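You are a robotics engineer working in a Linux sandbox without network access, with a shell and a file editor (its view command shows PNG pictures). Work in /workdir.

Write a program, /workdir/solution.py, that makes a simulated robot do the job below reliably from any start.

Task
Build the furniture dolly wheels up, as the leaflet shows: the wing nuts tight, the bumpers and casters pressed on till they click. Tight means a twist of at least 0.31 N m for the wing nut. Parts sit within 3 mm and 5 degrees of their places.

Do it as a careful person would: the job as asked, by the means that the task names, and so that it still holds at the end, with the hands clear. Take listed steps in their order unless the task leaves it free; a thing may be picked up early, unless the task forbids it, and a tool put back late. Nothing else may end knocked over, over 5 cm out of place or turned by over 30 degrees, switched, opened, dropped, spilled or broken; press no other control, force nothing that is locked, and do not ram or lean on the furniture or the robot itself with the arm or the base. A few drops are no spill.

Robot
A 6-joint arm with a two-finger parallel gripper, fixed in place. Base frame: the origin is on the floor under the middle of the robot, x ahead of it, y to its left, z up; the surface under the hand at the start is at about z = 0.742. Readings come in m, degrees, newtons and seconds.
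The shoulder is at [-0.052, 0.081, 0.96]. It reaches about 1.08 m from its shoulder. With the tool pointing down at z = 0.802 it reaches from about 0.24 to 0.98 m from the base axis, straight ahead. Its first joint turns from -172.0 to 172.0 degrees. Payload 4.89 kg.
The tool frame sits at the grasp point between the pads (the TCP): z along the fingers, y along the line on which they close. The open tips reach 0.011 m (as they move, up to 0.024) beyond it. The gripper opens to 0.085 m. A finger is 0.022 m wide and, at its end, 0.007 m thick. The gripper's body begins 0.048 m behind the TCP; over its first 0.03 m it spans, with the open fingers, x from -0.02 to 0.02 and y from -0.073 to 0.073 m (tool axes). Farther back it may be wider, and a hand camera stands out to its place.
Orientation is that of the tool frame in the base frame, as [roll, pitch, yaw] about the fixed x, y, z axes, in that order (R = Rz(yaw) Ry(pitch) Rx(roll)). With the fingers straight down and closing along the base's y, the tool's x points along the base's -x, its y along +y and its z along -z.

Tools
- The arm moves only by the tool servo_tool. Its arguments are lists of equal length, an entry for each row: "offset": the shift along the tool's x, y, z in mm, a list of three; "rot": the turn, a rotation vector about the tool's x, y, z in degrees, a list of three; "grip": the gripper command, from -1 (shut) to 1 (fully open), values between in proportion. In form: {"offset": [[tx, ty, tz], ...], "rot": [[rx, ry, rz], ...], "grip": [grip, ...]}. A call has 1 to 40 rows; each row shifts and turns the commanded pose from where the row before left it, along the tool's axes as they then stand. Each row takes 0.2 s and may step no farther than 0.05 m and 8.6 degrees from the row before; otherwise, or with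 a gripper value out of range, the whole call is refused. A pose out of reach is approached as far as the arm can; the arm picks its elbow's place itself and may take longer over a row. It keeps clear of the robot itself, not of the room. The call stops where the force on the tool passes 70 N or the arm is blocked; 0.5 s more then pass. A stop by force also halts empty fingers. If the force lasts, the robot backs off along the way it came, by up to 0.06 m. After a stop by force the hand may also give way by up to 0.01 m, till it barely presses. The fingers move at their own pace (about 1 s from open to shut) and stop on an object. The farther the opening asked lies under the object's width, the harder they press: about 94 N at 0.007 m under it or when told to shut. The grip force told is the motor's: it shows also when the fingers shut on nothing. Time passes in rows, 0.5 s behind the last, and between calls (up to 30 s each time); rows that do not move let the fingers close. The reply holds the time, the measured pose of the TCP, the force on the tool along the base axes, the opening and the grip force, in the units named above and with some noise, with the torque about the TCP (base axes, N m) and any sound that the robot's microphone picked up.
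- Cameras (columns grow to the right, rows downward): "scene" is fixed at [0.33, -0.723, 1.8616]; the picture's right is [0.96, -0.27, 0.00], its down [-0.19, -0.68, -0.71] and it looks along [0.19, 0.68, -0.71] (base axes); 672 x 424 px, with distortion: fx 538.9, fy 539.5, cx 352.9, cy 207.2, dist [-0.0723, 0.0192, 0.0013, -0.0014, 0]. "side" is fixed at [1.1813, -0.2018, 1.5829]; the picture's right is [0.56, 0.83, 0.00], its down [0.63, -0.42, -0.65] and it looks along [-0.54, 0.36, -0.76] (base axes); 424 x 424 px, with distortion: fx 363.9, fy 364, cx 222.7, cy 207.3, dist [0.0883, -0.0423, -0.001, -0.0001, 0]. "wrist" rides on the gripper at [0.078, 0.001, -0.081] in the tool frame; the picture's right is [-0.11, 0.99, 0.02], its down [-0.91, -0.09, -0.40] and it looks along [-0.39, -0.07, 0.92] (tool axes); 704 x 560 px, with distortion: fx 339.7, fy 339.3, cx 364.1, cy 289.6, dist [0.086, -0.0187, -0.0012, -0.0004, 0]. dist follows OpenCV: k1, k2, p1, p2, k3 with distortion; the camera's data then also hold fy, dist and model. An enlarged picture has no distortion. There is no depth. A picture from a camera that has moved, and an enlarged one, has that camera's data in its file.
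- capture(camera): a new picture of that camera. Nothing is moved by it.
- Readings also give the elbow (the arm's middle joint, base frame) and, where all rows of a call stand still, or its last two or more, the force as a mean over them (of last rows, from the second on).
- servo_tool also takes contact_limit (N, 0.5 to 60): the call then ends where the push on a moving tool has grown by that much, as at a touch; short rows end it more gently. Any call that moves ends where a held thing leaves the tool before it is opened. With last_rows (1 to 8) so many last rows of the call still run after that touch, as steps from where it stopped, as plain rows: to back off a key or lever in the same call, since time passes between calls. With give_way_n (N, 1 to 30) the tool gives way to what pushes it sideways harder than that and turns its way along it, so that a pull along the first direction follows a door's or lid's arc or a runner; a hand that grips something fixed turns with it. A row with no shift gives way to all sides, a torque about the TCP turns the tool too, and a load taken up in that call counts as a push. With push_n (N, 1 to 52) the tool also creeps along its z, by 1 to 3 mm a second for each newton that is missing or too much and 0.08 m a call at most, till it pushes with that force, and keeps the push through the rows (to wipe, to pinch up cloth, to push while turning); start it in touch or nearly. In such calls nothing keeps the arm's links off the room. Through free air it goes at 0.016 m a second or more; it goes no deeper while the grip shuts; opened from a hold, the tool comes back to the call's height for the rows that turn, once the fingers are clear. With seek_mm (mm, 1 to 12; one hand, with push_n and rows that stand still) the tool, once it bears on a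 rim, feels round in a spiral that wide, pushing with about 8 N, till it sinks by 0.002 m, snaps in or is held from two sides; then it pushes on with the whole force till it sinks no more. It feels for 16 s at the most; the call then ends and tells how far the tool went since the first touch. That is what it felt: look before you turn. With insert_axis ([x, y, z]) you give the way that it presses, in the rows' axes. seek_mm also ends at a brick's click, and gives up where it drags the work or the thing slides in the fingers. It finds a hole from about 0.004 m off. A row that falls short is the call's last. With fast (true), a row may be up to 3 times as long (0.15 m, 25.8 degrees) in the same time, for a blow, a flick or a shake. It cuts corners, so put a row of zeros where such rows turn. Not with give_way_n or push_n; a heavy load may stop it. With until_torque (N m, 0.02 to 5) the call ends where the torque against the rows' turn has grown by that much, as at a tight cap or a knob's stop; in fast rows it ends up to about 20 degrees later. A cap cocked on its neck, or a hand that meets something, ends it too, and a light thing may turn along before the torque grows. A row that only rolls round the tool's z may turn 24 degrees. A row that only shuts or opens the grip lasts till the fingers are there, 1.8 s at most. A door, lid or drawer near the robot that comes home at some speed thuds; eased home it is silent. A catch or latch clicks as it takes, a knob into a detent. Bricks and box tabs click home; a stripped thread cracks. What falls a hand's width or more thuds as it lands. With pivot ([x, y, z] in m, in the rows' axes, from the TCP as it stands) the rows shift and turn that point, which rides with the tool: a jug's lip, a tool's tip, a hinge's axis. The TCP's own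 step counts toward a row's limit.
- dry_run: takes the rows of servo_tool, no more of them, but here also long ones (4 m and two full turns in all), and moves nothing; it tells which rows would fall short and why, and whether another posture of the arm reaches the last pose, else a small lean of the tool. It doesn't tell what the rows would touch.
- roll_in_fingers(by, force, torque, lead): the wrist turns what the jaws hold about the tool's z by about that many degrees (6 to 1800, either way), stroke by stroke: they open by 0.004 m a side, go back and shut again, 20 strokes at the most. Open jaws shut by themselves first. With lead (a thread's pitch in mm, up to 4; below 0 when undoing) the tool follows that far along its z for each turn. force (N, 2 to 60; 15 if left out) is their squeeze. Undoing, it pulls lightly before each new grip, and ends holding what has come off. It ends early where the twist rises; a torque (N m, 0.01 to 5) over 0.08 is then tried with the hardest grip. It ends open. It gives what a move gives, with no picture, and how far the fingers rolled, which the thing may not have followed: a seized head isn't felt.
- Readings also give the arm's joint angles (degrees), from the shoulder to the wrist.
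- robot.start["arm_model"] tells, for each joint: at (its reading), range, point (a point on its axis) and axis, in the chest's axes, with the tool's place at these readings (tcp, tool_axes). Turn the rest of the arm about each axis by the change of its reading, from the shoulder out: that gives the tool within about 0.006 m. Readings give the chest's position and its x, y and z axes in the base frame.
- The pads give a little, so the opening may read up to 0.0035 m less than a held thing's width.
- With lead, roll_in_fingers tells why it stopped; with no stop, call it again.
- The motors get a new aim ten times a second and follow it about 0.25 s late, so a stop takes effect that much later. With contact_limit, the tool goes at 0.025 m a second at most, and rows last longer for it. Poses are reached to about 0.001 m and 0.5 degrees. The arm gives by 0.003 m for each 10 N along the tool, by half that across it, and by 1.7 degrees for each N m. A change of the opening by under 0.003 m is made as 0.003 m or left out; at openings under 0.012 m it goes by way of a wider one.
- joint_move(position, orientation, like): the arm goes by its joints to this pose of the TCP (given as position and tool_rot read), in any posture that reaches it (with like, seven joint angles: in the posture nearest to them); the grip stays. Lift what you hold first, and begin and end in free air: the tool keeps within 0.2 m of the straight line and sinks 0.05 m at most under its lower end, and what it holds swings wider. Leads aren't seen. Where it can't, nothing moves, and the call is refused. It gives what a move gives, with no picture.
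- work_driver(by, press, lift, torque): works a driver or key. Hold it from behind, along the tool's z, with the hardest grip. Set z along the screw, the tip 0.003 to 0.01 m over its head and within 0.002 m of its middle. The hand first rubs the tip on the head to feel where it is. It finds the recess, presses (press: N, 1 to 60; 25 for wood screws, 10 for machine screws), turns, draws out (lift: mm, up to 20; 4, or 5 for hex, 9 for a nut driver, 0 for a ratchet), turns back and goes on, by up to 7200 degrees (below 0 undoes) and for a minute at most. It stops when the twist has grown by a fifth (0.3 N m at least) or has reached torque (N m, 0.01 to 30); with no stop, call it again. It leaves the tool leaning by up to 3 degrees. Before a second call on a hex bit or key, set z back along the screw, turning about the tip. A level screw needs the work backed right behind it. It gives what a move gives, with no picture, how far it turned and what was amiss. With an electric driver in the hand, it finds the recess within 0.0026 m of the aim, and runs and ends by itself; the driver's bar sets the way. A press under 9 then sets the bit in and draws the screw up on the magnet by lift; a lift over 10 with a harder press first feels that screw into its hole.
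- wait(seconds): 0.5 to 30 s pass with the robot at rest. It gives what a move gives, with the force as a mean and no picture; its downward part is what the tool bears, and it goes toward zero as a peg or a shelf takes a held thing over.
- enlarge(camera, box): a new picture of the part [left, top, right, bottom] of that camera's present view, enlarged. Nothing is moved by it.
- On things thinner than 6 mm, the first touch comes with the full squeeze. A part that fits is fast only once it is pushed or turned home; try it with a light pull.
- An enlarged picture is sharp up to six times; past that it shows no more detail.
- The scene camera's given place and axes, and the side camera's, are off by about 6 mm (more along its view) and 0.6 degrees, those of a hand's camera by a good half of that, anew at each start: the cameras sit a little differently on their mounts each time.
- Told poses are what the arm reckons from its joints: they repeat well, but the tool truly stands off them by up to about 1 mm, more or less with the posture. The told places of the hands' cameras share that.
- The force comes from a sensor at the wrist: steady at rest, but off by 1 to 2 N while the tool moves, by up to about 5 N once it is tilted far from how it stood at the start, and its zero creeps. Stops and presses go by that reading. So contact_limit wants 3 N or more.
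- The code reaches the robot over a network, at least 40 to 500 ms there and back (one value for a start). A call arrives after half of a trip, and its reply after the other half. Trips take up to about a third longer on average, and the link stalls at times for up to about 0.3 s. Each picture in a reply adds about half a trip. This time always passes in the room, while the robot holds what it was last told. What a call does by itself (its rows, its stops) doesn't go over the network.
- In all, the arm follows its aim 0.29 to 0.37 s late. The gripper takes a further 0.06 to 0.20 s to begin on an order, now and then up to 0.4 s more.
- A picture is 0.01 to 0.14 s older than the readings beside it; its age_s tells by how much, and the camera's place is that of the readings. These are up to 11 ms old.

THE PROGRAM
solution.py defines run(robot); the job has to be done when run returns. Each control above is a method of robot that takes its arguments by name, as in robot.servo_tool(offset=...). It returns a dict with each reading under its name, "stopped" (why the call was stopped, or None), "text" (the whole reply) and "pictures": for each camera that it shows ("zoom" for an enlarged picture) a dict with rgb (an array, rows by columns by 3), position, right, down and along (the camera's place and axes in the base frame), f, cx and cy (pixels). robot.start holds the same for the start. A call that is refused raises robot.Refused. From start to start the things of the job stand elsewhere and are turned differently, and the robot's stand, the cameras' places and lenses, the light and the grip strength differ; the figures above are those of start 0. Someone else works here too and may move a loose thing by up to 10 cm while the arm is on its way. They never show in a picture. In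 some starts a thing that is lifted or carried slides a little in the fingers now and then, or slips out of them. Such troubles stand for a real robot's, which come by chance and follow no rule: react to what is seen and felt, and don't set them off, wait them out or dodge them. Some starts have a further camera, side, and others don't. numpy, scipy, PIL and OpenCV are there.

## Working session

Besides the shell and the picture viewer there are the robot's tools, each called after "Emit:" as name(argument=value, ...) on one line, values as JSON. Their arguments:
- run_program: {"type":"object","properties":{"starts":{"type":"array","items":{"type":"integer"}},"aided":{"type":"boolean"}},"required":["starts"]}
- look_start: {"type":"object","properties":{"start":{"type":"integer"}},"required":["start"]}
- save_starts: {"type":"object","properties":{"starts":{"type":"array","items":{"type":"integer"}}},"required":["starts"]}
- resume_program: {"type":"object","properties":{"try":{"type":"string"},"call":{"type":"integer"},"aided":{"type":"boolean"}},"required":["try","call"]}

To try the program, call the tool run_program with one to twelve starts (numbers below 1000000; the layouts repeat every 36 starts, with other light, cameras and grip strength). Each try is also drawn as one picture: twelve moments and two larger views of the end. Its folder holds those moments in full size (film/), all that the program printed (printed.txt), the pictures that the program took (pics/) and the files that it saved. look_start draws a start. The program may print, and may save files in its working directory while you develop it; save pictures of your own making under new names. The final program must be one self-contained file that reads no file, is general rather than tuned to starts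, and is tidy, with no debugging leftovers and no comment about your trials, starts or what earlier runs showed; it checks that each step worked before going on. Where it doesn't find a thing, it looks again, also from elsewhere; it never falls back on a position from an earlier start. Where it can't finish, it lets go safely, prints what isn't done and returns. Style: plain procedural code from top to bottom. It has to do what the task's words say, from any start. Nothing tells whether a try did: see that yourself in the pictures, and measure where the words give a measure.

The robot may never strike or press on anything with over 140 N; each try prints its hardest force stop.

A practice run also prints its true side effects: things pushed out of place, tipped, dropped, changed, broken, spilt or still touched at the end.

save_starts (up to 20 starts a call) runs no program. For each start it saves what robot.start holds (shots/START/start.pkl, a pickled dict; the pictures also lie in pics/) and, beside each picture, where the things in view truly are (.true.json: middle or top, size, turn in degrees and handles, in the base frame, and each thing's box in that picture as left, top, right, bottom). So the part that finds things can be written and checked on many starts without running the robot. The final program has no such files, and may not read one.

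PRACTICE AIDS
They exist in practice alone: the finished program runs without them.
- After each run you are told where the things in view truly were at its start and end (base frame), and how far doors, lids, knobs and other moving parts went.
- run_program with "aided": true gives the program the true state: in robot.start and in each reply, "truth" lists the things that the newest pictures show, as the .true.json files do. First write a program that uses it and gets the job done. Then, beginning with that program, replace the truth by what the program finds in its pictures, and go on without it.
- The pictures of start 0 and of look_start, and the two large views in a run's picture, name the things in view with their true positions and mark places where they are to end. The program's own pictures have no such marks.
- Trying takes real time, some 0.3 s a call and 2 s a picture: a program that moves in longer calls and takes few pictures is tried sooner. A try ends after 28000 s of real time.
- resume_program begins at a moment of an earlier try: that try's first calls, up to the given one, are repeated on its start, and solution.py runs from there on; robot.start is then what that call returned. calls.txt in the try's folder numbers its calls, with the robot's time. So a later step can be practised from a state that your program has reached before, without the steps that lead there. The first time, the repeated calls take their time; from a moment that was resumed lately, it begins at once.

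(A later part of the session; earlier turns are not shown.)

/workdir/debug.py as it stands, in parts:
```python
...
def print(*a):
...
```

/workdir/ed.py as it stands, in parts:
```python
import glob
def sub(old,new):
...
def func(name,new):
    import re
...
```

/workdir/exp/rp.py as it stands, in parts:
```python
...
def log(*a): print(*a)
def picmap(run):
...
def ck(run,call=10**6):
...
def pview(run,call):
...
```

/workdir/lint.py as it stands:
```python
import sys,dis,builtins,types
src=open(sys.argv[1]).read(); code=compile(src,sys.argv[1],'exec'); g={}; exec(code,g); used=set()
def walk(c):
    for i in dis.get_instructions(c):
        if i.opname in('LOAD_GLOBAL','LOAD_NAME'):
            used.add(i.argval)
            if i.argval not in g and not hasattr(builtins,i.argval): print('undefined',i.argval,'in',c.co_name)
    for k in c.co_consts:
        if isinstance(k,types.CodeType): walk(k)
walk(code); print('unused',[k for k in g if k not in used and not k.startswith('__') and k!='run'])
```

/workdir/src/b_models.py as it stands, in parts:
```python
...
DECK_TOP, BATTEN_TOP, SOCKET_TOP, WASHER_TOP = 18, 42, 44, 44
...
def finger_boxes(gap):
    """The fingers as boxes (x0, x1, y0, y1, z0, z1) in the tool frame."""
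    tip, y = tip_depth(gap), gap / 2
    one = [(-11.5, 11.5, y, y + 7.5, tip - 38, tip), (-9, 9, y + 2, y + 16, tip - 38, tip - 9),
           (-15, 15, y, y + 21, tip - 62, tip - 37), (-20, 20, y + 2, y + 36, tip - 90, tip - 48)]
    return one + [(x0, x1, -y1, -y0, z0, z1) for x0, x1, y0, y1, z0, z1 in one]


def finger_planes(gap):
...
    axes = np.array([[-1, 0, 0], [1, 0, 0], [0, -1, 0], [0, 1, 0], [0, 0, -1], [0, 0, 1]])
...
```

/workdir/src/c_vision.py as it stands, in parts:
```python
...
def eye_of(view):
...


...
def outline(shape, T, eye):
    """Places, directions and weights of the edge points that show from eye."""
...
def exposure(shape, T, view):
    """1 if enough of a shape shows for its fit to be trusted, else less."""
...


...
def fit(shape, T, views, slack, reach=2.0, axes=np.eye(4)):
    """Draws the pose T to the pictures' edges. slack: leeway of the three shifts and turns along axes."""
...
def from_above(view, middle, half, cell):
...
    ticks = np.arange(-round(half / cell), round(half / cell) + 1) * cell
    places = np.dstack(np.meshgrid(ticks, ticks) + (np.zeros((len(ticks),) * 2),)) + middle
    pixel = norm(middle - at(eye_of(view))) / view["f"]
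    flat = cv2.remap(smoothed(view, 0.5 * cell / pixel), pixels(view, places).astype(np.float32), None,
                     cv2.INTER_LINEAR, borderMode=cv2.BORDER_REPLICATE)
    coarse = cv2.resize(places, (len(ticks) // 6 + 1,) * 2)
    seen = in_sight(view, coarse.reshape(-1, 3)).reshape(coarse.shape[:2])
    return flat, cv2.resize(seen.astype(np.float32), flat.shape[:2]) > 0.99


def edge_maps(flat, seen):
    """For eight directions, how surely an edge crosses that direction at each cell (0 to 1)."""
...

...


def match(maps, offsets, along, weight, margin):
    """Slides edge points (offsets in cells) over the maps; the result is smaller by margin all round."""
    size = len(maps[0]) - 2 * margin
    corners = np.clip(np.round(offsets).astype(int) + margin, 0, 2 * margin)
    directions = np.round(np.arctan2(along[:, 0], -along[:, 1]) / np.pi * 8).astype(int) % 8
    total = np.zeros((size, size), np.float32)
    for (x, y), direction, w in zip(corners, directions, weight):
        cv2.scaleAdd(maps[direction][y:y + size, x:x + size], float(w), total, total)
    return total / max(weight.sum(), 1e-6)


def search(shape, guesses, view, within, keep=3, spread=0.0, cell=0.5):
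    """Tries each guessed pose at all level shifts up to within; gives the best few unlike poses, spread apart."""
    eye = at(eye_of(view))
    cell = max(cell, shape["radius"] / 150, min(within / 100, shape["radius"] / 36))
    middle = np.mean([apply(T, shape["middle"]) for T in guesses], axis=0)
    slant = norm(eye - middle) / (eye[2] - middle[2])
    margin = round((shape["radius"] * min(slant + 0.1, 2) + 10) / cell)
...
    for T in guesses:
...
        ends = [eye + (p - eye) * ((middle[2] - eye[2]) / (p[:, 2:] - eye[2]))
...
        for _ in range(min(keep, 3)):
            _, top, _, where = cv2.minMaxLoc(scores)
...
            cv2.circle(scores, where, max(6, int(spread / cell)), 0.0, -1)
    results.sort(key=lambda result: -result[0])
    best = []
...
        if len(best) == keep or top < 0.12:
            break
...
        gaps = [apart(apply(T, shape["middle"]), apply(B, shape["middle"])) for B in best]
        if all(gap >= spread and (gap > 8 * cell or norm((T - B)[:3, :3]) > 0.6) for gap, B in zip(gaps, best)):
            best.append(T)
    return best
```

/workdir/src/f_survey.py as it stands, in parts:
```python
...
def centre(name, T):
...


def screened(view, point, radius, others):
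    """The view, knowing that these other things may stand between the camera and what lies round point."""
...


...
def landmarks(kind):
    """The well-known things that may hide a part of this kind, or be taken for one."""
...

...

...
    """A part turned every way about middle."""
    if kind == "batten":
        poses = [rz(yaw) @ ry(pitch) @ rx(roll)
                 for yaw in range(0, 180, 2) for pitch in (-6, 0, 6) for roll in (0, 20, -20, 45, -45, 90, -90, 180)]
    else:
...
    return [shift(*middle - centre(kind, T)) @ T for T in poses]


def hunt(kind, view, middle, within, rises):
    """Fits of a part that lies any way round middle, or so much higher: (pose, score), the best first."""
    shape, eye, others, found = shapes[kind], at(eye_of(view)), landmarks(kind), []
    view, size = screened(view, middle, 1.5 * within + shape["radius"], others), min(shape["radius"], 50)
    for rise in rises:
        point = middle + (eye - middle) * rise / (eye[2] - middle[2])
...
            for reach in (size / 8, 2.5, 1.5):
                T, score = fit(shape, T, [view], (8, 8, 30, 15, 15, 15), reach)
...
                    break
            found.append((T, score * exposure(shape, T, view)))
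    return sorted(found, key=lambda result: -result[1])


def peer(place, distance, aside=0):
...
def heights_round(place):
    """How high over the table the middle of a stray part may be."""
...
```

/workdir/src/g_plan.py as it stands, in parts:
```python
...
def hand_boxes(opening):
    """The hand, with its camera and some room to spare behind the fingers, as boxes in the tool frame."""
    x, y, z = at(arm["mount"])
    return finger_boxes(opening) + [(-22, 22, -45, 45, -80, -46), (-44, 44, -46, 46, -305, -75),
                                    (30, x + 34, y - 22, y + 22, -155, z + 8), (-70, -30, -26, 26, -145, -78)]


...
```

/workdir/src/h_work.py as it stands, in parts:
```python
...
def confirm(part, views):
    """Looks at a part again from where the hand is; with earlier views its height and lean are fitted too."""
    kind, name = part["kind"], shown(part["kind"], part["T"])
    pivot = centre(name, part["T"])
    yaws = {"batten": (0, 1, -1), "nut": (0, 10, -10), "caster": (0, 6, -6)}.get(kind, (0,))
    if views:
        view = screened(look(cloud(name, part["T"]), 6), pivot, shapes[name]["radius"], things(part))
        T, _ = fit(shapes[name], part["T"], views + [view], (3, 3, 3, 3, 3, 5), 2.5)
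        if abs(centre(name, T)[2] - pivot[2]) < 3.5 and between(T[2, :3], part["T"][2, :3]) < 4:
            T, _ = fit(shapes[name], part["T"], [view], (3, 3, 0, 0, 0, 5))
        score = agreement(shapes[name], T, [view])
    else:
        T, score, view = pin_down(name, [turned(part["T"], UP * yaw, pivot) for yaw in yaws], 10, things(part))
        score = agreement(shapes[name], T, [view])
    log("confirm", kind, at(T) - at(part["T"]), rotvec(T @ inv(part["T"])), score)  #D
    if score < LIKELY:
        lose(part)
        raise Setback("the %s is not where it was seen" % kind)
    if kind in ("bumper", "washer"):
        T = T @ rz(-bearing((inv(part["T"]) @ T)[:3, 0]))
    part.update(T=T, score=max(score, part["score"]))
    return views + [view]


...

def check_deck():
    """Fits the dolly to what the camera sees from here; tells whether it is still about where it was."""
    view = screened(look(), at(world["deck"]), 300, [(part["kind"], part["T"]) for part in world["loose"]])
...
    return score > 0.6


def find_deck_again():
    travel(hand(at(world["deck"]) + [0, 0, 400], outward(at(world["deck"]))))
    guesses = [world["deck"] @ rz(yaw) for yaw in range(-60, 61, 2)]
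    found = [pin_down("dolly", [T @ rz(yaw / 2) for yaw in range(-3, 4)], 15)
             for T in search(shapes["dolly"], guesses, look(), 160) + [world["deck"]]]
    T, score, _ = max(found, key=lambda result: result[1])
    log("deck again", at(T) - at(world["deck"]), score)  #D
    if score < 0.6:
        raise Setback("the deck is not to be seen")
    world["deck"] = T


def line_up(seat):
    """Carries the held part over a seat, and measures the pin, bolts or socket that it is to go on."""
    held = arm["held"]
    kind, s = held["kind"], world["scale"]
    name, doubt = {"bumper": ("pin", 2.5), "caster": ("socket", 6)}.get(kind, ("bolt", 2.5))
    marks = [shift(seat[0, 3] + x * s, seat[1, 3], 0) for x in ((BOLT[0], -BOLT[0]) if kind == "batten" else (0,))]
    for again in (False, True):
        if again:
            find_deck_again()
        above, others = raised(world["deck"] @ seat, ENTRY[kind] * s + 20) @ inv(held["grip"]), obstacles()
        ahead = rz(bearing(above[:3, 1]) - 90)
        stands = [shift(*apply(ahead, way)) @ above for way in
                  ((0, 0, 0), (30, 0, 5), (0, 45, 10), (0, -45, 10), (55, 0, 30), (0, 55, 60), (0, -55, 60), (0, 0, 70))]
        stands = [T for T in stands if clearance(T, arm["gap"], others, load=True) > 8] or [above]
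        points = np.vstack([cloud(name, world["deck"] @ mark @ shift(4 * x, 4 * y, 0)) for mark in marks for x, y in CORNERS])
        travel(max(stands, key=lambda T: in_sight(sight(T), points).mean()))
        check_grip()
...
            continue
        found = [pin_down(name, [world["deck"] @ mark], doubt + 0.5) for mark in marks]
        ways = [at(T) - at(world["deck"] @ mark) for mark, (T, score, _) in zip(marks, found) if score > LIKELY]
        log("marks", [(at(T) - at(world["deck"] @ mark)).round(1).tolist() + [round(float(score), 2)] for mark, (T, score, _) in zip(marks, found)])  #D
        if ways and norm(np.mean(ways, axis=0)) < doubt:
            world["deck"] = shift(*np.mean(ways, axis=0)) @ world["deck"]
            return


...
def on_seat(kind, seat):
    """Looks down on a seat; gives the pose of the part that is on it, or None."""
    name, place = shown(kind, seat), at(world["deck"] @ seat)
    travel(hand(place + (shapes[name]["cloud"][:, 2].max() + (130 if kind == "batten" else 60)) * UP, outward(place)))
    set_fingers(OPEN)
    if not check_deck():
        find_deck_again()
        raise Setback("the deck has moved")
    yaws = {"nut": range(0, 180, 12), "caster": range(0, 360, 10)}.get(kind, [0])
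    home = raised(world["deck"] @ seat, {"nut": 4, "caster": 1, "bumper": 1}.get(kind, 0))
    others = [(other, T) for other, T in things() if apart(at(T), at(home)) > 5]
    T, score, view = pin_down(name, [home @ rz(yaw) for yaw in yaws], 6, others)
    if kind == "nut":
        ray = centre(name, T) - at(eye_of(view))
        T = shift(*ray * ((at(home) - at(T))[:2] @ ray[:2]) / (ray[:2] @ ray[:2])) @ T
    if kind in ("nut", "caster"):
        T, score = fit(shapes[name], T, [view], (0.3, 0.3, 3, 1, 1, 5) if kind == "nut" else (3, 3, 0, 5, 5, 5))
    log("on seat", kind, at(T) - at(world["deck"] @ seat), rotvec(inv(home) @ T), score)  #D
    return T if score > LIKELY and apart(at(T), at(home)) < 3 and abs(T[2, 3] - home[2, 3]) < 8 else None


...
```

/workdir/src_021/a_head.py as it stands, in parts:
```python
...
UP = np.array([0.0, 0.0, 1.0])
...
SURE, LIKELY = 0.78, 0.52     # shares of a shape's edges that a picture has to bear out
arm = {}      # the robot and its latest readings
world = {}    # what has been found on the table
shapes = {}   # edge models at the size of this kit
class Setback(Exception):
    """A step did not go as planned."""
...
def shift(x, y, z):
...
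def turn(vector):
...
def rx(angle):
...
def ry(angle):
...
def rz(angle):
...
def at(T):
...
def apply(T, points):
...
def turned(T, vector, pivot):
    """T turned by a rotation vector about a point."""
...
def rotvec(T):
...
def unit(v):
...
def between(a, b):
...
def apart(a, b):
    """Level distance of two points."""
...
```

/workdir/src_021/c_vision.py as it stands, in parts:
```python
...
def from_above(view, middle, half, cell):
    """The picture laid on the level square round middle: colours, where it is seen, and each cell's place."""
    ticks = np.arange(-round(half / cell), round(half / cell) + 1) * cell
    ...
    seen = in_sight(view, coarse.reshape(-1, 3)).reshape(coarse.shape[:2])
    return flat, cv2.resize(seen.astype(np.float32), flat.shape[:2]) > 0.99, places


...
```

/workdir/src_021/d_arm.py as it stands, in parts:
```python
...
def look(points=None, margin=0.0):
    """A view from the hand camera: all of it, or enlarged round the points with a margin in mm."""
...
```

```bash
cd /workdir && python3 - <<'E'
from ed import *
sub('''    """The fingers and the palm as boxes (x0, x1, y0, y1, z0, z1) in the tool frame."""''','''    """The fingers as boxes (x0, x1, y0, y1, z0, z1) in the tool frame."""''')
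sub('''for x0, x1, y0, y1, z0, z1 in one] + [(-22, 22, -45, 45, -80, -46)]
''','''for x0, x1, y0, y1, z0, z1 in one]
''')
sub('''    return finger_boxes(opening) + [(-44, 44, -46, 46, -305, -75), (30, x + 34, y - 22, y + 22, -155, z + 8),
                                    (-70, -30, -26, 26, -145, -78)]''','''    return finger_boxes(opening) + [(-22, 22, -45, 45, -80, -46), (-44, 44, -46, 46, -305, -75),
                                    (30, x + 34, y - 22, y + 22, -155, z + 8), (-70, -30, -26, 26, -145, -78)]''')
func('finger_planes','''
def finger_planes(gap):
    """The fingers and the palm, as they screen the hand camera."""
    axes = np.array([[-1, 0, 0], [1, 0, 0], [0, -1, 0], [0, 1, 0], [0, 0, -1], [0, 0, 1]])
    return [np.c_[axes, np.array(box) * axes.sum(1) + 1.5] for box in finger_boxes(gap) + [(-38, 38, -45, 45, -90, -63)]]
''')
func('check_deck','''
def check_deck():
    """Fits the dolly to what the camera sees from here; tells whether it is still about where it was."""
    view = screened(look(), at(world["deck"]), 300, [(part["kind"], part["T"]) for part in world["loose"]])
    T, score = fit(shapes["dolly"], world["deck"], [view], (3, 3, 1, 0.4, 0.4, 1.5), 5)
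    moved, near = T @ inv(world["deck"]), np.r_[at(arm["T"])[:2], world["level"] + BATTEN_TOP]
    log("check deck", apply(moved, near) - near, rotvec(moved), score)  #D
    if score > 0.6:    # the deck lies flat: what the fit lifts or tilts is the arm's error
        world["deck"] = shift(*(apply(moved, near) - near)[:2], 0) @ turned(world["deck"], rotvec(moved) * UP, near)
    return score > 0.6
''')
sub('''    if score < LIKELY:
        raise Setback("the deck is not to be seen")
    world["deck"] = T''','''    if score < 0.6:
        raise Setback("the deck is not to be seen")
    world["deck"] = T''')
sub('''        if not check_deck():
            continue
        found =''','''        if not check_deck() and not again:
            continue
        found =''')
sub('''            world["deck"] = shift(*np.mean(ways, axis=0)) @ world["deck"]
        return
    raise Setback("the deck cannot be made out under the hand")''','''            world["deck"] = shift(*np.mean(ways, axis=0)) @ world["deck"]
            return''')

# search: outlines are shared by poses that show the same side; long straight edges are left out on request
func('search','''
def search(shape, guesses, view, within, keep=3, spread=0.0, cell=0.5):
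    """Tries each guessed pose at all level shifts up to within; gives the best few unlike poses, spread apart."""
    eye = at(eye_of(view))
    cell = max(cell, shape["radius"] / 150, min(within / 100, shape["radius"] / 36))
    middle = np.mean([apply(T, shape["middle"]) for T in guesses], axis=0)
    slant = norm(eye - middle) / (eye[2] - middle[2])
    margin = round((shape["radius"] * min(slant + 0.1, 2) + 10) / cell)
    flat, seen = from_above(view, middle, (margin + round(within / cell)) * cell, cell)
    maps = edge_maps(flat, seen & ~long_lines(flat, 2.2 * shape["radius"] / cell))
    results, sides = [], {}
    for T in guesses:
        side = tuple(apply(inv(T), eye).round())
        if side not in sides:
            edges = outline(shape, np.eye(4), np.array(side))
            sides[side] = [column[::len(column) // 130 + 1] for column in edges]
        points, along, weight = sides[side]
        ends = [eye + (p - eye) * ((middle[2] - eye[2]) / (p[:, 2:] - eye[2]))
                for p in (apply(T, points), apply(T, points + 0.5 * along))]
        scores = match(maps, (ends[0] - middle)[:, :2] / cell, ends[1] - ends[0], weight, margin)
        for _ in range(min(keep, 3)):
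            _, top, _, where = cv2.minMaxLoc(scores)
            results.append((top, (np.array(where) - len(scores) // 2) * cell, T))
            cv2.circle(scores, where, max(6, int(spread / cell)), 0.0, -1)
    results.sort(key=lambda result: -result[0])
    best = []
    for top, way, T in results:
        if len(best) == keep or top < 0.12:
            break
        T = shift(*way, 0) @ T
        gaps = [apart(apply(T, shape["middle"]), apply(B, shape["middle"])) for B in best]
        if all(gap >= spread and (gap > 8 * cell or norm((T - B)[:3, :3]) > 0.6) for gap, B in zip(gaps, best)):
            best.append(T)
    return best
''')
sub('''def match(maps,''','''def long_lines(flat, length):
    """The cells on straight edges that are longer than the thing sought, and so not its own."""
    marked = np.zeros(flat.shape[:2], np.uint8)
    for colour in cv2.split(cv2.convertScaleAbs(flat, alpha=0.7)) if length < len(flat) else ():
        lines = cv2.createLineSegmentDetector().detect(colour)[0]
        for a, b in () if lines is None else lines.reshape(-1, 2, 2).round().astype(int):
            if norm(a - b) > length:
                cv2.line(marked, a.tolist(), b.tolist(), 1, 3)
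    return marked > 0


def match(maps,''')
sub('''    """The picture laid on the level square round middle: colours, where it is seen, and each cell's place."""''','''    """The picture laid on the level square round middle, and which of its cells are seen."""''')
sub('''flat.shape[:2]) > 0.99, places''','''flat.shape[:2]) > 0.99''')
func('any_poses','''
def any_poses(kind, middle, eye):
    """A part turned every way about middle."""
    if kind == "batten":
        poses = [rz(yaw) @ ry(pitch) @ rx(roll)
                 for yaw in range(0, 180, 2) for pitch in (-6, 0, 6) for roll in (0, 20, -20, 45, -45, 90, -90, 180)]
    else:
        facing = turn(between(UP, eye - middle) * unit(np.cross(UP, eye - middle)))
        spins, round_part = [facing @ rz(spin) for spin in range(0, 360, 15)], kind in ("bumper", "washer")
        sides = [ry(lean) @ rz(side) for lean in range(0, 91 if round_part else 181, 15)
                 for side in np.arange(0, {"nut": 180, "caster": 360}.get(kind, 1), 15 / (np.sin(np.radians(lean)) + 0.01))]
        poses = [spin @ side for side in sides for spin in spins]
    return [shift(*middle - centre(kind, T)) @ T for T in poses]
''')
func('hunt','''
def hunt(kind, view, middle, within, rises):
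    """Fits of a part that lies any way round middle, or so much higher: (pose, score), the best first."""
    shape, eye, others, found = shapes[kind], at(eye_of(view)), landmarks(kind), []
    view, size = screened(view, middle, 1.5 * within + shape["radius"], others), min(shape["radius"], 50)
    for rise in rises:
        point = middle + (eye - middle) * rise / (eye[2] - middle[2])
        for T in search(shape, any_poses(kind, point, eye), view, within, 30, cell=size / 20):
            for reach in (size / 8, 2.5, 1.5):
                T, score = fit(shape, T, [view], (8, 8, 30, 15, 15, 15), reach)
                if score < 0.25:
                    break
            found.append((T, score * exposure(shape, T, view)))
    return sorted(found, key=lambda result: -result[1])
''')
E
cat > exp/t9.py <<'E'
exec(open('/workdir/exp/rp.py').read())
for run,kind,c,p in (('021_start3','nut',908,(313,167)),('021_start3','nut',905,(313,167)),('021_start3','nut',902,(313,167)),('021_start14','caster',270,(184,-137)),('021_start12','caster',775,(-137,-52)),('021_start14','washer',549,(239,55)),('021_start12','batten',345,(-276,57))):
    ck(run,c); arm['gap']=85; arm['held']=None
    world['loose']=[q for q in world['loose'] if apart(centre(q['kind'],q['T']),apply(world['deck'],[*p,0]))>30 and not q['askew']]
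    cs=[k for k in picmap(run) if k<=c]; c=cs[-1] if kind!='batten' else [k for k in cs if pview(run,k)['f']<400][-1]
    v=pview(run,c); E=eye_of(v); d=E[:3,:3]@np.r_[(v['size']/2-v['centre'])/v['f'],1]; mid=at(E)+d*(world['level']-E[2,3])/d[2]
    t=time.time(); H=hunt(kind,v,mid,95 if kind=='nut' else 140,heights_round(mid))
    print(run,c,p,apply(inv(world['deck']),mid).round(),[(apply(inv(world['deck']),centre(kind,T)).round().tolist(),round(float(s),2),round(float(T[2,2]),2)) for T,s in H[:4]],round(time.time()-t))
E
python3 exp/t9.py
```

```text
021_start3 908 (313, 167) [416. 224.   0.] [([417.0, 148.0, 18.0], 0.47, 0.13), ([308.0, 177.0, 23.0], 0.47, 0.26), ([414.0, 145.0, 15.0], 0.44, 0.12), ([438.0, 148.0, 17.0], 0.43, 0.16)] 3
021_start3 905 (313, 167) [308. 325.   0.] [([338.0, 227.0, 16.0], 0.47, -0.4), ([305.0, 185.0, 17.0], 0.44, -0.46), ([314.0, 186.0, 5.0], 0.43, 0.12), ([313.0, 187.0, 4.0], 0.41, 0.11)] 3
021_start3 902 (313, 167) [315. 116.   0.] [([313.0, 169.0, 10.0], 0.76, 0.89), ([313.0, 167.0, 13.0], 0.54, 0.89), ([358.0, 36.0, -2.0], 0.46, -0.99), ([360.0, 148.0, 18.0], 0.43, -0.06)] 3
021_start14 270 (184, -137) [ 206. -137.    0.] [([184.0, -138.0, 43.0], 0.85, 0.48), ([184.0, -138.0, 43.0], 0.76, 0.8), ([184.0, -138.0, 43.0], 0.76, 0.8), ([184.0, -138.0, 43.0], 0.68, 0.74)] 13
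021_start12 775 (-137, -52) [-144.  -52.    0.] [([-137.0, -53.0, 90.0], 0.65, 1.0), ([-139.0, -54.0, 78.0], 0.61, 0.95), ([-140.0, -38.0, 44.0], 0.5, 1.0), ([-143.0, -44.0, 40.0], 0.46, 0.34)] 15
021_start14 549 (239, 55) [136.  83.  -0.] [([163.0, 77.0, 17.0], 0.95, -0.03), ([161.0, 77.0, 18.0], 0.92, 0.03), ([160.0, 67.0, 46.0], 0.92, 0.04), ([163.0, 58.0, 43.0], 0.9, -0.04)] 4
021_start12 342 (-276, 57) [-298.  136.    0.] [([-279.0, 20.0, 22.0], 0.93, -0.0), ([-277.0, 40.0, 21.0], 0.93, -0.0), ([-275.0, 68.0, 22.0], 0.87, -0.0), ([-274.0, 80.0, 22.0], 0.86, 0.0)] 4
```

```bash
cd /workdir && ls && cat mk.sh && wc -l src/* debug.py && cat ed.py
```

```text
debug.py
ed.py
exp
lg.sh
lint.py
mk.sh
mont.py
pics
pm.py
runs
shots
solution.py
src
src_021
start0
v
#!/bin/bash
# mk.sh [checkpoint] : debug build;  mk.sh final : final build
cd /workdir
if [ "$1" = final ]; then cat src/[a-z]_*.py | grep -v '#D$' > solution.py
else cat src/[a-z]_*.py debug.py > solution.py
  [ -n "$1" ] && sed -i "s#^RESUME = None#RESUME = '/workdir/$1'#" solution.py
fi
python3 lint.py solution.py; wc -l solution.py
   98 src/a_head.py
  168 src/b_models.py
  194 src/c_vision.py
  168 src/d_arm.py
   88 src/e_deck.py
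  322 src/f_survey.py
  237 src/g_plan.py
  365 src/h_work.py
  120 src/i_main.py
   47 debug.py
 1807 total
import glob
def sub(old,new):
    hits=[f for f in sorted(glob.glob('/workdir/src/*.py')) if old in open(f).read()]
    assert len(hits)==1 and open(hits[0]).read().count(old)==1,(hits,old)
    s=open(hits[0]).read(); open(hits[0],'w').write(s.replace(old,new))
def func(name,new):
    import re
    for f in sorted(glob.glob('/workdir/src/*.py')):
        s=open(f).read(); m=re.search(r'^def %s\(.*?(?=\n\n\n|\n*\Z)'%name,s,re.S|re.M)
        if m:
            t=s[:m.start()]+new.strip('\n')+s[m.end():]
            open(f,'w').write(re.sub(r'\n{4,}','\n\n\n',t).rstrip('\n')+'\n'); return
    raise KeyError(name)
```

```bash
cd /workdir && cat src/a_head.py src/b_models.py
```

```text
"""Builds the furniture dolly wheels up: bumpers, battens, washers, wing nuts, casters.

Lengths are in mm, angles in degrees, poses are 4 x 4 matrices in the base frame.
Everything is located by fitting edge models of the parts to pictures of the hand camera.
"""
import itertools

import cv2
import numpy as np
from numpy.linalg import inv, norm
from scipy.spatial import KDTree
from scipy.spatial.transform import Rotation

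UP = np.array([0.0, 0.0, 1.0])
TABLE_ABOUT = 742.0   # the height that the task names; the true one is measured
TIGHT = 0.31          # N m; the nuts get well over this
SURE, LIKELY = 0.78, 0.52     # shares of a shape's edges that a picture has to bear out
arm = {}      # the robot and its latest readings
world = {}    # what has been found on the table
shapes = {}   # edge models at the size of this kit


class Setback(Exception):
    """A step did not go as planned."""


# ---------------------------------------------------------------- geometry

def shift(x, y, z):
    T = np.eye(4)
    T[:3, 3] = x, y, z
    return T


def turn(vector):
    T = np.eye(4)
    T[:3, :3] = cv2.Rodrigues(np.radians(np.array(vector, float)))[0]
    return T


def rx(angle):
    return turn([angle, 0, 0])


def ry(angle):
    return turn([0, angle, 0])


def rz(angle):
    return turn([0, 0, angle])


def at(T):
    return T[:3, 3]


def apply(T, points):
    return np.asarray(points, float) @ T[:3, :3].T + T[:3, 3]


def placed(T, position):
    """T with its origin at position."""
    return shift(*(position - at(T))) @ T


def raised(T, height):
    return shift(0, 0, height) @ T


def turned(T, vector, pivot):
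    """T turned by a rotation vector about a point."""
    return shift(*pivot) @ turn(vector) @ shift(*-np.asarray(pivot)) @ T


def rotvec(T):
    return Rotation.from_matrix(T[:3, :3]).as_rotvec(degrees=True)


def unit(v):
    return v / (norm(v, axis=-1, keepdims=True) + 1e-12)


def bearing(v):
    return np.degrees(np.arctan2(v[1], v[0]))


def wrap(angle, period=360):
    return (angle + period / 2) % period - period / 2


def between(a, b):
    return np.degrees(np.arccos(np.clip(unit(a) @ unit(b), -1, 1)))


def apart(a, b):
    """Level distance of two points."""
    return norm((np.asarray(a)[..., :2] - np.asarray(b)[..., :2]), axis=-1)


# ---------------------------------------------------------------- edge models
# A convex solid is a stack of closed outlines. A shape holds points along the edges of its
# solids and of its holes, each with the normals of the two faces that meet there.

def lathe(profile, T=np.eye(4), sides=40):
    a = np.arange(sides) * 2 * np.pi / sides
    unit_ring = np.c_[np.cos(a), np.sin(a)] / np.cos(np.pi / sides)
    return apply(T, [np.c_[r * unit_ring, np.full(sides, z)] for r, z in profile])


def prism(outline, low, high, T=np.eye(4)):
    return apply(T, [[(x, y, z) for x, y in outline] for z in (low, high)])


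def block(x0, x1, y0, y1, z0, z1):
    return prism([(x0, y0), (x1, y0), (x1, y1), (x0, y1)], z0, z1)


def hole(radius, T):
    """A circle on the face that looks along the z of T."""
    return lathe([(radius, 0)], T)[0], T[:3, 2]


def skin(stack, spacing):
    """Points all over a solid's faces."""
    rings = [np.broadcast_to(stack[0].mean(0), stack[0].shape), *stack, np.broadcast_to(stack[-1].mean(0), stack[0].shape)]
    points = []
    for a, b in zip(rings, rings[1:]):
        layers = np.linspace(a, b, int(norm(b - a, axis=1).max() / spacing) + 2)
        for here, ahead in zip(layers.swapaxes(0, 1), np.roll(layers, -1, 1).swapaxes(0, 1)):
            points.append(np.linspace(here, ahead, int(norm(ahead - here, axis=1).max() / spacing) + 2).reshape(-1, 3))
    return np.vstack(points)


def make_shape(solids, holes=(), scale=1.0, spacing=2.5, middle=None):
    """solids: (stack of outlines, weight of each outline's edge); holes count fully."""
    edges, planes = [], []
    for stack, weights in solids:
        stack = stack * scale
        weights = np.broadcast_to(weights, len(stack))
        ahead = np.roll(stack, -1, axis=1)
        walls = unit(np.cross(ahead[:-1] - stack[:-1], stack[1:] - stack[:-1]))
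        cap = np.broadcast_to(unit(np.cross(stack[0], ahead[0]).sum(0)), (1,) + stack.shape[1:])
        normals = np.concatenate([cap, walls, cap])
        corners = np.concatenate([stack[:1], stack])
        normals = normals * np.sign(((corners - stack.mean(axis=(0, 1))) * normals).sum(2, keepdims=True))
        faces = np.concatenate([normals, (corners * normals).sum(2, keepdims=True)], axis=2)
        planes.append(np.vstack([faces[0, :1], faces[-1, :1], faces[1:-1].reshape(-1, 4)]))
        for i, k in np.ndindex(stack.shape[:2]):
            edges.append((stack[i, k], ahead[i, k], normals[i, k], normals[i + 1, k], weights[i], False))
            if i:
                edges.append((stack[i - 1, k], stack[i, k], normals[i, k - 1], normals[i, k],
                              (weights[i - 1] + weights[i]) / 2, False))
    for ring, normal in holes:
        edges += [(a * scale, b * scale, normal, normal, 1.0, True) for a, b in zip(ring, np.roll(ring, -1, 0))]
    rows = []
    for a, b, left, right, weight, drawn in edges:
        count = max(1, round(norm(b - a) / spacing))
        rest = np.r_[unit(b - a), left, right, weight, drawn or left @ right < 0.9]
        rows += [np.concatenate([a + (b - a) * (k + 0.5) / count, rest]) for k in range(count)]
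    rows = np.array(rows)
    points = rows[:, :3]
    middle = (points.min(0) + points.max(0)) / 2 if middle is None else np.array(middle) * scale
    cloud = np.vstack([points[rows[:, 13] > 0]] + [skin(stack * scale, spacing) for stack, _ in solids])
    return dict(points=points, along=rows[:, 3:6], left=rows[:, 6:9], right=rows[:, 9:12], weight=rows[:, 12],
                crease=rows[:, 13] > 0, planes=planes, middle=middle, radius=norm(points - middle, axis=1).max(),
                cloud=cloud[np.unique(np.round(cloud / max(spacing, 3.5)), axis=0, return_index=True)[1]])


def joined(shape, other, T, weight):
    """A shape with another one fixed to it in pose T."""
    R = T[:3, :3].T
    added = dict(points=apply(T, other["points"]), cloud=apply(T, other["cloud"]), along=other["along"] @ R,
                 left=other["left"] @ R, right=other["right"] @ R, weight=weight * other["weight"], crease=other["crease"])
    planes = [np.c_[faces[:, :3] @ R, faces[:, 3] + faces[:, :3] @ R @ at(T)] for faces in other["planes"]]
    return dict(shape, planes=shape["planes"] + planes, **{key: np.concatenate([shape[key], added[key]]) for key in added})


CORNERS = ((1, 1), (-1, 1), (-1, -1), (1, -1))
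PIN, BOLT, SOCKET = (176, 111), (48, 62), 128     # places on the deck and along a batten
DECK_TOP, BATTEN_TOP, SOCKET_TOP, WASHER_TOP = 18, 42, 44, 44
PIN_TOP, BOLT_TOP, STEM = 32.3, 55.5, 21
AXLE = (12, 0, 40)
RACK_BOARD, RACK_POST, RACK_BAR = 8, 20, 24         # heights on the rack that holds washers and casters
RACK_HOLES, RACK_ROW = -76.5, (-120, -40, 40, 120)
PIN_PROFILE = [(4, DECK_TOP), (4, PIN_TOP - 2.5), (2.3, PIN_TOP)]
BOLT_PROFILE = [(4, DECK_TOP), (4, BOLT_TOP - 1.5), (2.75, BOLT_TOP)]
# The parts in the leaflet's order, with their places on the deck; and how far over its place each first meets it.
SEATS = {"bumper": [(x, y, DECK_TOP) for x in (PIN[0], -PIN[0]) for y in (PIN[1], -PIN[1])],
         "batten": [(0, y, DECK_TOP) for y in (BOLT[1], -BOLT[1])],
         "washer": [(x, y, BATTEN_TOP) for x in (-BOLT[0], BOLT[0]) for y in (BOLT[1], -BOLT[1])],
         "nut": [(x, y, WASHER_TOP) for x in (-BOLT[0], BOLT[0]) for y in (BOLT[1], -BOLT[1])],
         "caster": [(x, y, SOCKET_TOP) for x in (SOCKET, -SOCKET) for y in (BOLT[1], -BOLT[1])]}
ENTRY = {"bumper": 14.3, "batten": 37.5, "washer": 13.5, "nut": 11.5, "caster": STEM}


def deck_shape(scale):
    rim = [(173 * sx + 16.9 * np.cos(a), 108 * sy + 16.9 * np.sin(a))
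           for k, (sx, sy) in enumerate(CORNERS) for a in np.radians(np.arange(0, 91, 15) + 90 * k)]
    posts = [(lathe(profile, shift(x * sx, y * sy, 0), 16), (0, 0.3, 1))
             for (x, y), profile in ((PIN, PIN_PROFILE), (BOLT, BOLT_PROFILE)) for sx, sy in CORNERS]
    return make_shape([(prism(rim, 0, DECK_TOP - 0.2), (0.1, 0.5))] + posts, scale=scale, spacing=6)


def build_shapes(scale):
    """All parts of the kit keep their proportions; scale is the size of this one."""
    def add(name, solids, holes=(), spacing=2.5, middle=None):
        shapes[name] = make_shape(solids, holes, scale, spacing, middle)

    shapes["deck"] = shapes["dolly"] = deck_shape(scale)    # the dolly grows as parts are fitted
    add("pin", [(lathe(PIN_PROFILE, sides=24), (0.3, 0.3, 1))], spacing=1)
    add("bolt", [(lathe([(4, 46)] + BOLT_PROFILE[1:], sides=24), (0, 0.4, 1))], spacing=1)
    add("bumper", [(lathe([(20, 0), (22, 3), (22, 13), (20, 16)]), (0.2, 0.3, 0.7, 1))],
        [hole(4.3, shift(0, 0, 16)), hole(4.3, rx(180))])
    add("washer", [(lathe([(15, 0), (15, 2)]), (0.3, 1))], [hole(4.5, shift(0, 0, 2))])
    wing = [(7, 2), (17, 7), (21, 16), (18.8, 22), (13, 21.2), (7, 11.5)]
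    add("nut", [(lathe([(9.5, 0), (8, 12)]), (0.3, 1))]
        + [(prism(wing, -1.75, 1.75, rz(a) @ rx(90)), 0.6) for a in (0, 180)],
        [hole(4.27, shift(0, 0, 12)), hole(4.27, rx(180))], 1.5)
    ends = [shift(side * SOCKET, 0, 26) for side in (1, -1)]
    flange = [(12.85, -2), (12, 0)]
    add("socket", [(lathe(flange, shift(0, 0, SOCKET_TOP)), (0.3, 1))], [hole(7.25, shift(0, 0, SOCKET_TOP))])
    add("batten", [(block(-150, 150, -20, 20, 0, 23.9), (0.3, 1))] + [(lathe(flange, T), (0.3, 1)) for T in ends],
        [hole(4.6, shift(side * BOLT[0], 0, 24)) for side in (1, -1)] + [hole(7.25, T) for T in ends], 4)
    fork = [(6.3, 48.7), (-13.8, 20.2), (-13.8, 9.5), (14.9, 9.5), (22.9, 40.1), (18, 48.7)]
    head = [(lathe([(11.8, 0), (16, 3.1), (16, 11.2)]), 0.5),
            (lathe([(21.9, -9.7), (24.9, -5.9), (24.9, 5.9), (21.9, 9.7)], shift(*AXLE) @ rx(90)), 1)]
    head += [(prism(fork, side * 11, side * 13.8, rx(90)), (0.4, 1)) for side in (1, -1)]
    hubs = [hole(15, shift(*AXLE) @ rx(a) @ shift(0, 0, 9.7)) for a in (90, -90)]
    add("caster", head + [(lathe([(3.1, -STEM), (4.95, 3 - STEM), (4.95, 0)], sides=20), (1, 0.5, 0.5))], hubs,
        middle=AXLE)
    add("caster head", head, hubs)
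    add("rack", [(block(-107, 92, -154, 154, 0, RACK_BOARD), (0.3, 1)), (block(-107, -47, -154, 154, 8, RACK_BAR), (0.2, 0.7))]
        + [(lathe([(7, RACK_BOARD), (7, RACK_POST)], shift(0, y, 0), 16), 0) for y in RACK_ROW],
        [hole(5.5, shift(RACK_HOLES, y, RACK_BAR)) for y in RACK_ROW], 5)
    shapes["leaflet"] = make_shape([(prism([(0, 0), (280, 0), (170, 272), (120, 272)], -218, 218, rz(90) @ rx(90)), 1)],
                                   spacing=10)


def hidden(planes, points, eye):
    """Which of the points are covered, seen from eye, by convex solids given as their planes."""
    covered = np.zeros(len(points), bool)
    for faces in planes:
        start = points @ faces[:, :3].T - faces[:, 3] + 0.2
        slope = faces[:, :3] @ eye - faces[:, 3] + 0.2 - start
        cut = -start / np.where(abs(slope) < 1e-9, 1e-9, slope)
        covered |= np.where(slope < 0, cut, 0).max(1, initial=0) < np.where(slope >= 0, cut, 1).min(1, initial=1)
    return covered


def tip_depth(gap):
    """How far the fingertips reach beyond the TCP at this opening."""
    return np.sqrt(57 ** 2 - (gap / 2 - 6) ** 2) - 33


def finger_boxes(gap):
    """The fingers as boxes (x0, x1, y0, y1, z0, z1) in the tool frame."""
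    tip, y = tip_depth(gap), gap / 2
    one = [(-11.5, 11.5, y, y + 7.5, tip - 38, tip), (-9, 9, y + 2, y + 16, tip - 38, tip - 9),
           (-15, 15, y, y + 21, tip - 62, tip - 37), (-20, 20, y + 2, y + 36, tip - 90, tip - 48)]
    return one + [(x0, x1, -y1, -y0, z0, z1) for x0, x1, y0, y1, z0, z1 in one]


def finger_planes(gap):
    """The fingers and the palm, as they screen the hand camera."""
    axes = np.array([[-1, 0, 0], [1, 0, 0], [0, -1, 0], [0, 1, 0], [0, 0, -1], [0, 0, 1]])
    return [np.c_[axes, np.array(box) * axes.sum(1) + 1.5] for box in finger_boxes(gap) + [(-38, 38, -45, 45, -90, -63)]]
```

```bash
cd /workdir && cat src/c_vision.py
```

```text
# ---------------------------------------------------------------- fitting shapes to pictures
# A view is an enlarged (so undistorted) picture with the camera's told pose, the tool's pose
# and the things that ride in front of the lens.

def eye_of(view):
    return view["told"] @ arm["eye_fix"]


def pixels(view, points):
    q = apply(inv(eye_of(view)), points)
    return view["f"] * q[..., :2] / np.maximum(q[..., 2:], 1.0) + view["centre"]


def smoothed(view, sigma):
    """The picture at a set brightness with its shadows lifted, blurred by about sigma pixels."""
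    level = max(0, round(2 * np.log2(max(sigma, 1e-3) / 0.9)))
    if level not in view["blurs"]:
        lifted = np.sqrt(view["rgb"].astype(np.float32) + 6)
        lifted *= 220 / lifted.mean()
        view["blurs"][level] = cv2.GaussianBlur(lifted, (0, 0), 0.9 * 2 ** (level / 2))
    return view["blurs"][level]


def in_sight(view, points):
    """Which of the points lie in the picture and behind neither the fingers nor what they hold."""
    uv = pixels(view, points)
    clear = (uv > 4).all(1) & (uv < view["size"] - 5).all(1)
    for planes, T in view["screens"]:
        clear[clear] = ~hidden(planes, apply(inv(T), points[clear]), apply(inv(T), at(eye_of(view))))
    return clear


def outline(shape, T, eye):
    """Places, directions and weights of the edge points that show from eye."""
    local = apply(inv(T), eye)
    rays = local - shape["points"]
    left, right = (rays * shape["left"]).sum(1) > 0, (rays * shape["right"]).sum(1) > 0
    shown = np.flatnonzero(((left ^ right) | (shape["crease"] & left)) & (shape["weight"] > 0))
    shown = shown[~hidden(shape["planes"], shape["points"][shown], local)]
    return apply(T, shape["points"][shown]), shape["along"][shown] @ T[:3, :3].T, shape["weight"][shown]


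def find_edges(shape, T, view, reach):
    """For each visible edge point: place, direction across, way to the picture's edge, weight, clearness."""
    eye = at(eye_of(view))
    points, along, weight = outline(shape, T, eye)
    keep = in_sight(view, points) & (norm(np.cross(unit(points - eye), along), axis=1) > 0.25)
    points, along, weight = points[keep], along[keep], weight[keep]
    if not len(points):
        return points, along, weight, weight, weight
    across = unit(np.cross(points - eye, along))
    pixel = np.median((points - eye) @ eye_of(view)[:3, 2]) / view["f"]
    reach = max(reach, 3 * pixel)
    step = max(reach / 12, 0.7 * pixel)
    ways = np.arange(-round(reach / step) - 2, round(reach / step) + 3) * step
    picture = smoothed(view, 0.9 * step / pixel)
    profile = 0
    for side in (-2 * step, 0, 2 * step):
        uv = pixels(view, (points + side * along)[:, None] + ways[:, None] * across[:, None])
        profile = profile + cv2.remap(picture, uv.astype(np.float32), None, cv2.INTER_LINEAR,
                                      borderMode=cv2.BORDER_REPLICATE) / 3
    slope = norm(profile[:, 2:] - profile[:, :-2], axis=2)
    floor = 2.5 * np.percentile(slope, 20) + 1.5
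    before, here, after = slope[:, :-2], slope[:, 1:-1], slope[:, 2:]
    clearness = np.clip((here - min(floor, 8)) / 8, 0, 1) * (here >= before) * (here > after)
    best = (clearness * here ** 0.3 * np.exp(-1.5 * (ways[2:-2] / reach) ** 2)).argmax(1)
    pick = np.arange(len(points)), best
    bend = np.minimum(before[pick] - 2 * here[pick] + after[pick], -1e-6)
    way = ways[2:-2][best] + step * np.clip((before[pick] - after[pick]) / (2 * bend), -0.5, 0.5)
    return points, across, way, weight, clearness[pick]


def agreement(shape, T, views):
    """The share of the shape's visible edges that the pictures bear out."""
    found = total = 0
    for view in views:
        pixel = norm(at(T) - at(eye_of(view))) / view["f"]
        tolerance = max(0.3 + min(shape["radius"], 100) / 150, 0.9 * pixel)
        _, _, way, weight, clearness = find_edges(shape, T, view, 2 * tolerance)
        found += (weight * np.minimum(2 * clearness, 1) * (abs(way) < tolerance)).sum()
        total += weight.sum()
    return found / max(total, 12)


def exposure(shape, T, view):
    """1 if enough of a shape shows for its fit to be trusted, else less."""
    points = outline(shape, T, at(eye_of(view)))[0]
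    return min(1.0, in_sight(view, points).sum() / (0.55 * len(points) + 1))


def robust_step(A, ways, weights, softness, slack, so_far):
    """Least squares that discounts outliers; slack says how far each unknown may stray."""
    step = np.zeros(A.shape[1])
    for _ in range(4):
        w = 4 * weights / (1 + ((ways - A @ step) / softness) ** 2) ** 2 / max(softness, 0.3) ** 2 * 0.09
        step = np.linalg.solve(A.T @ (w[:, None] * A) + np.diag(slack ** -2.0),
                               A.T @ (w * ways) - so_far / slack ** 2)
    return step


def fit(shape, T, views, slack, reach=2.0, axes=np.eye(4)):
    """Draws the pose T to the pictures' edges. slack: leeway of the three shifts and turns along axes."""
    slack, so_far, R = np.maximum(np.array(slack, float), 1e-3), np.zeros(6), axes[:3, :3]
    for span in np.geomspace(reach, min(reach, 0.5 + shape["radius"] / 200), 5):
        found = [find_edges(shape, T, view, span) for view in views]
        points, across, ways, weight, clearness = (np.concatenate(column) for column in zip(*found))
        pivot = apply(T, shape["middle"])
        A = np.c_[across @ R, np.radians(np.cross(points - pivot, across)) @ R]
        step = robust_step(A, ways, weight * clearness, 0.5 * span, slack, so_far)
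        so_far += step
        T = shift(*R @ step[:3]) @ turned(T, R @ step[3:], pivot)
    return T, agreement(shape, T, views)


def from_above(view, middle, half, cell):
    """The picture laid on the level square round middle, and which of its cells are seen."""
    ticks = np.arange(-round(half / cell), round(half / cell) + 1) * cell
    places = np.dstack(np.meshgrid(ticks, ticks) + (np.zeros((len(ticks),) * 2),)) + middle
    pixel = norm(middle - at(eye_of(view))) / view["f"]
    flat = cv2.remap(smoothed(view, 0.5 * cell / pixel), pixels(view, places).astype(np.float32), None,
                     cv2.INTER_LINEAR, borderMode=cv2.BORDER_REPLICATE)
    coarse = cv2.resize(places, (len(ticks) // 6 + 1,) * 2)
    seen = in_sight(view, coarse.reshape(-1, 3)).reshape(coarse.shape[:2])
    return flat, cv2.resize(seen.astype(np.float32), flat.shape[:2]) > 0.99


def edge_maps(flat, seen):
    """For eight directions, how surely an edge crosses that direction at each cell (0 to 1)."""
    gx, gy = cv2.Sobel(flat, cv2.CV_32F, 1, 0) / 4, cv2.Sobel(flat, cv2.CV_32F, 0, 1) / 4
    xx, yy, xy = (gx * gx).sum(2), (gy * gy).sum(2), (gx * gy).sum(2)
    power = xx + yy
    floor = 6 * np.percentile(power[seen], 30) + 30 if seen.any() else 1.0
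    strength = power / (0.5 * power + 0.5 * cv2.dilate(power, np.ones((3, 3))) + floor) * seen
    cos2, sin2 = (xx - yy) / (power + 1e-6), 2 * xy / (power + 1e-6)
    maps = [strength * np.maximum(cos2 * np.cos(a) + sin2 * np.sin(a), 0) ** 2 for a in np.arange(8) * np.pi / 4]
    return [cv2.GaussianBlur(m.astype(np.float32), (0, 0), 0.6) for m in maps]


def long_lines(flat, length):
    """The cells on straight edges that are longer than the thing sought, and so not its own."""
    marked = np.zeros(flat.shape[:2], np.uint8)
    for colour in cv2.split(cv2.convertScaleAbs(flat, alpha=0.7)) if length < len(flat) else ():
        lines = cv2.createLineSegmentDetector().detect(colour)[0]
        for a, b in () if lines is None else lines.reshape(-1, 2, 2).round().astype(int):
            if norm(a - b) > length:
                cv2.line(marked, a.tolist(), b.tolist(), 1, 3)
    return marked > 0


def match(maps, offsets, along, weight, margin):
    """Slides edge points (offsets in cells) over the maps; the result is smaller by margin all round."""
    size = len(maps[0]) - 2 * margin
    corners = np.clip(np.round(offsets).astype(int) + margin, 0, 2 * margin)
    directions = np.round(np.arctan2(along[:, 0], -along[:, 1]) / np.pi * 8).astype(int) % 8
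    total = np.zeros((size, size), np.float32)
    for (x, y), direction, w in zip(corners, directions, weight):
        cv2.scaleAdd(maps[direction][y:y + size, x:x + size], float(w), total, total)
    return total / max(weight.sum(), 1e-6)


def search(shape, guesses, view, within, keep=3, spread=0.0, cell=0.5):
    """Tries each guessed pose at all level shifts up to within; gives the best few unlike poses, spread apart."""
    eye = at(eye_of(view))
    cell = max(cell, shape["radius"] / 150, min(within / 100, shape["radius"] / 36))
    middle = np.mean([apply(T, shape["middle"]) for T in guesses], axis=0)
    slant = norm(eye - middle) / (eye[2] - middle[2])
    margin = round((shape["radius"] * min(slant + 0.1, 2) + 10) / cell)
    flat, seen = from_above(view, middle, (margin + round(within / cell)) * cell, cell)
    maps = edge_maps(flat, seen & ~long_lines(flat, 2.2 * shape["radius"] / cell))
    results, sides = [], {}
    for T in guesses:
        side = tuple(apply(inv(T), eye).round())
        if side not in sides:
            edges = outline(shape, np.eye(4), np.array(side))
            sides[side] = [column[::len(column) // 130 + 1] for column in edges]
        points, along, weight = sides[side]
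        ends = [eye + (p - eye) * ((middle[2] - eye[2]) / (p[:, 2:] - eye[2]))
                for p in (apply(T, points), apply(T, points + 0.5 * along))]
        scores = match(maps, (ends[0] - middle)[:, :2] / cell, ends[1] - ends[0], weight, margin)
        for _ in range(min(keep, 3)):
            _, top, _, where = cv2.minMaxLoc(scores)
            results.append((top, (np.array(where) - len(scores) // 2) * cell, T))
            cv2.circle(scores, where, max(6, int(spread / cell)), 0.0, -1)
    results.sort(key=lambda result: -result[0])
    best = []
    for top, way, T in results:
        if len(best) == keep or top < 0.12:
            break
        T = shift(*way, 0) @ T
        gaps = [apart(apply(T, shape["middle"]), apply(B, shape["middle"])) for B in best]
        if all(gap >= spread and (gap > 8 * cell or norm((T - B)[:3, :3]) > 0.6) for gap, B in zip(gaps, best)):
            best.append(T)
    return best
```

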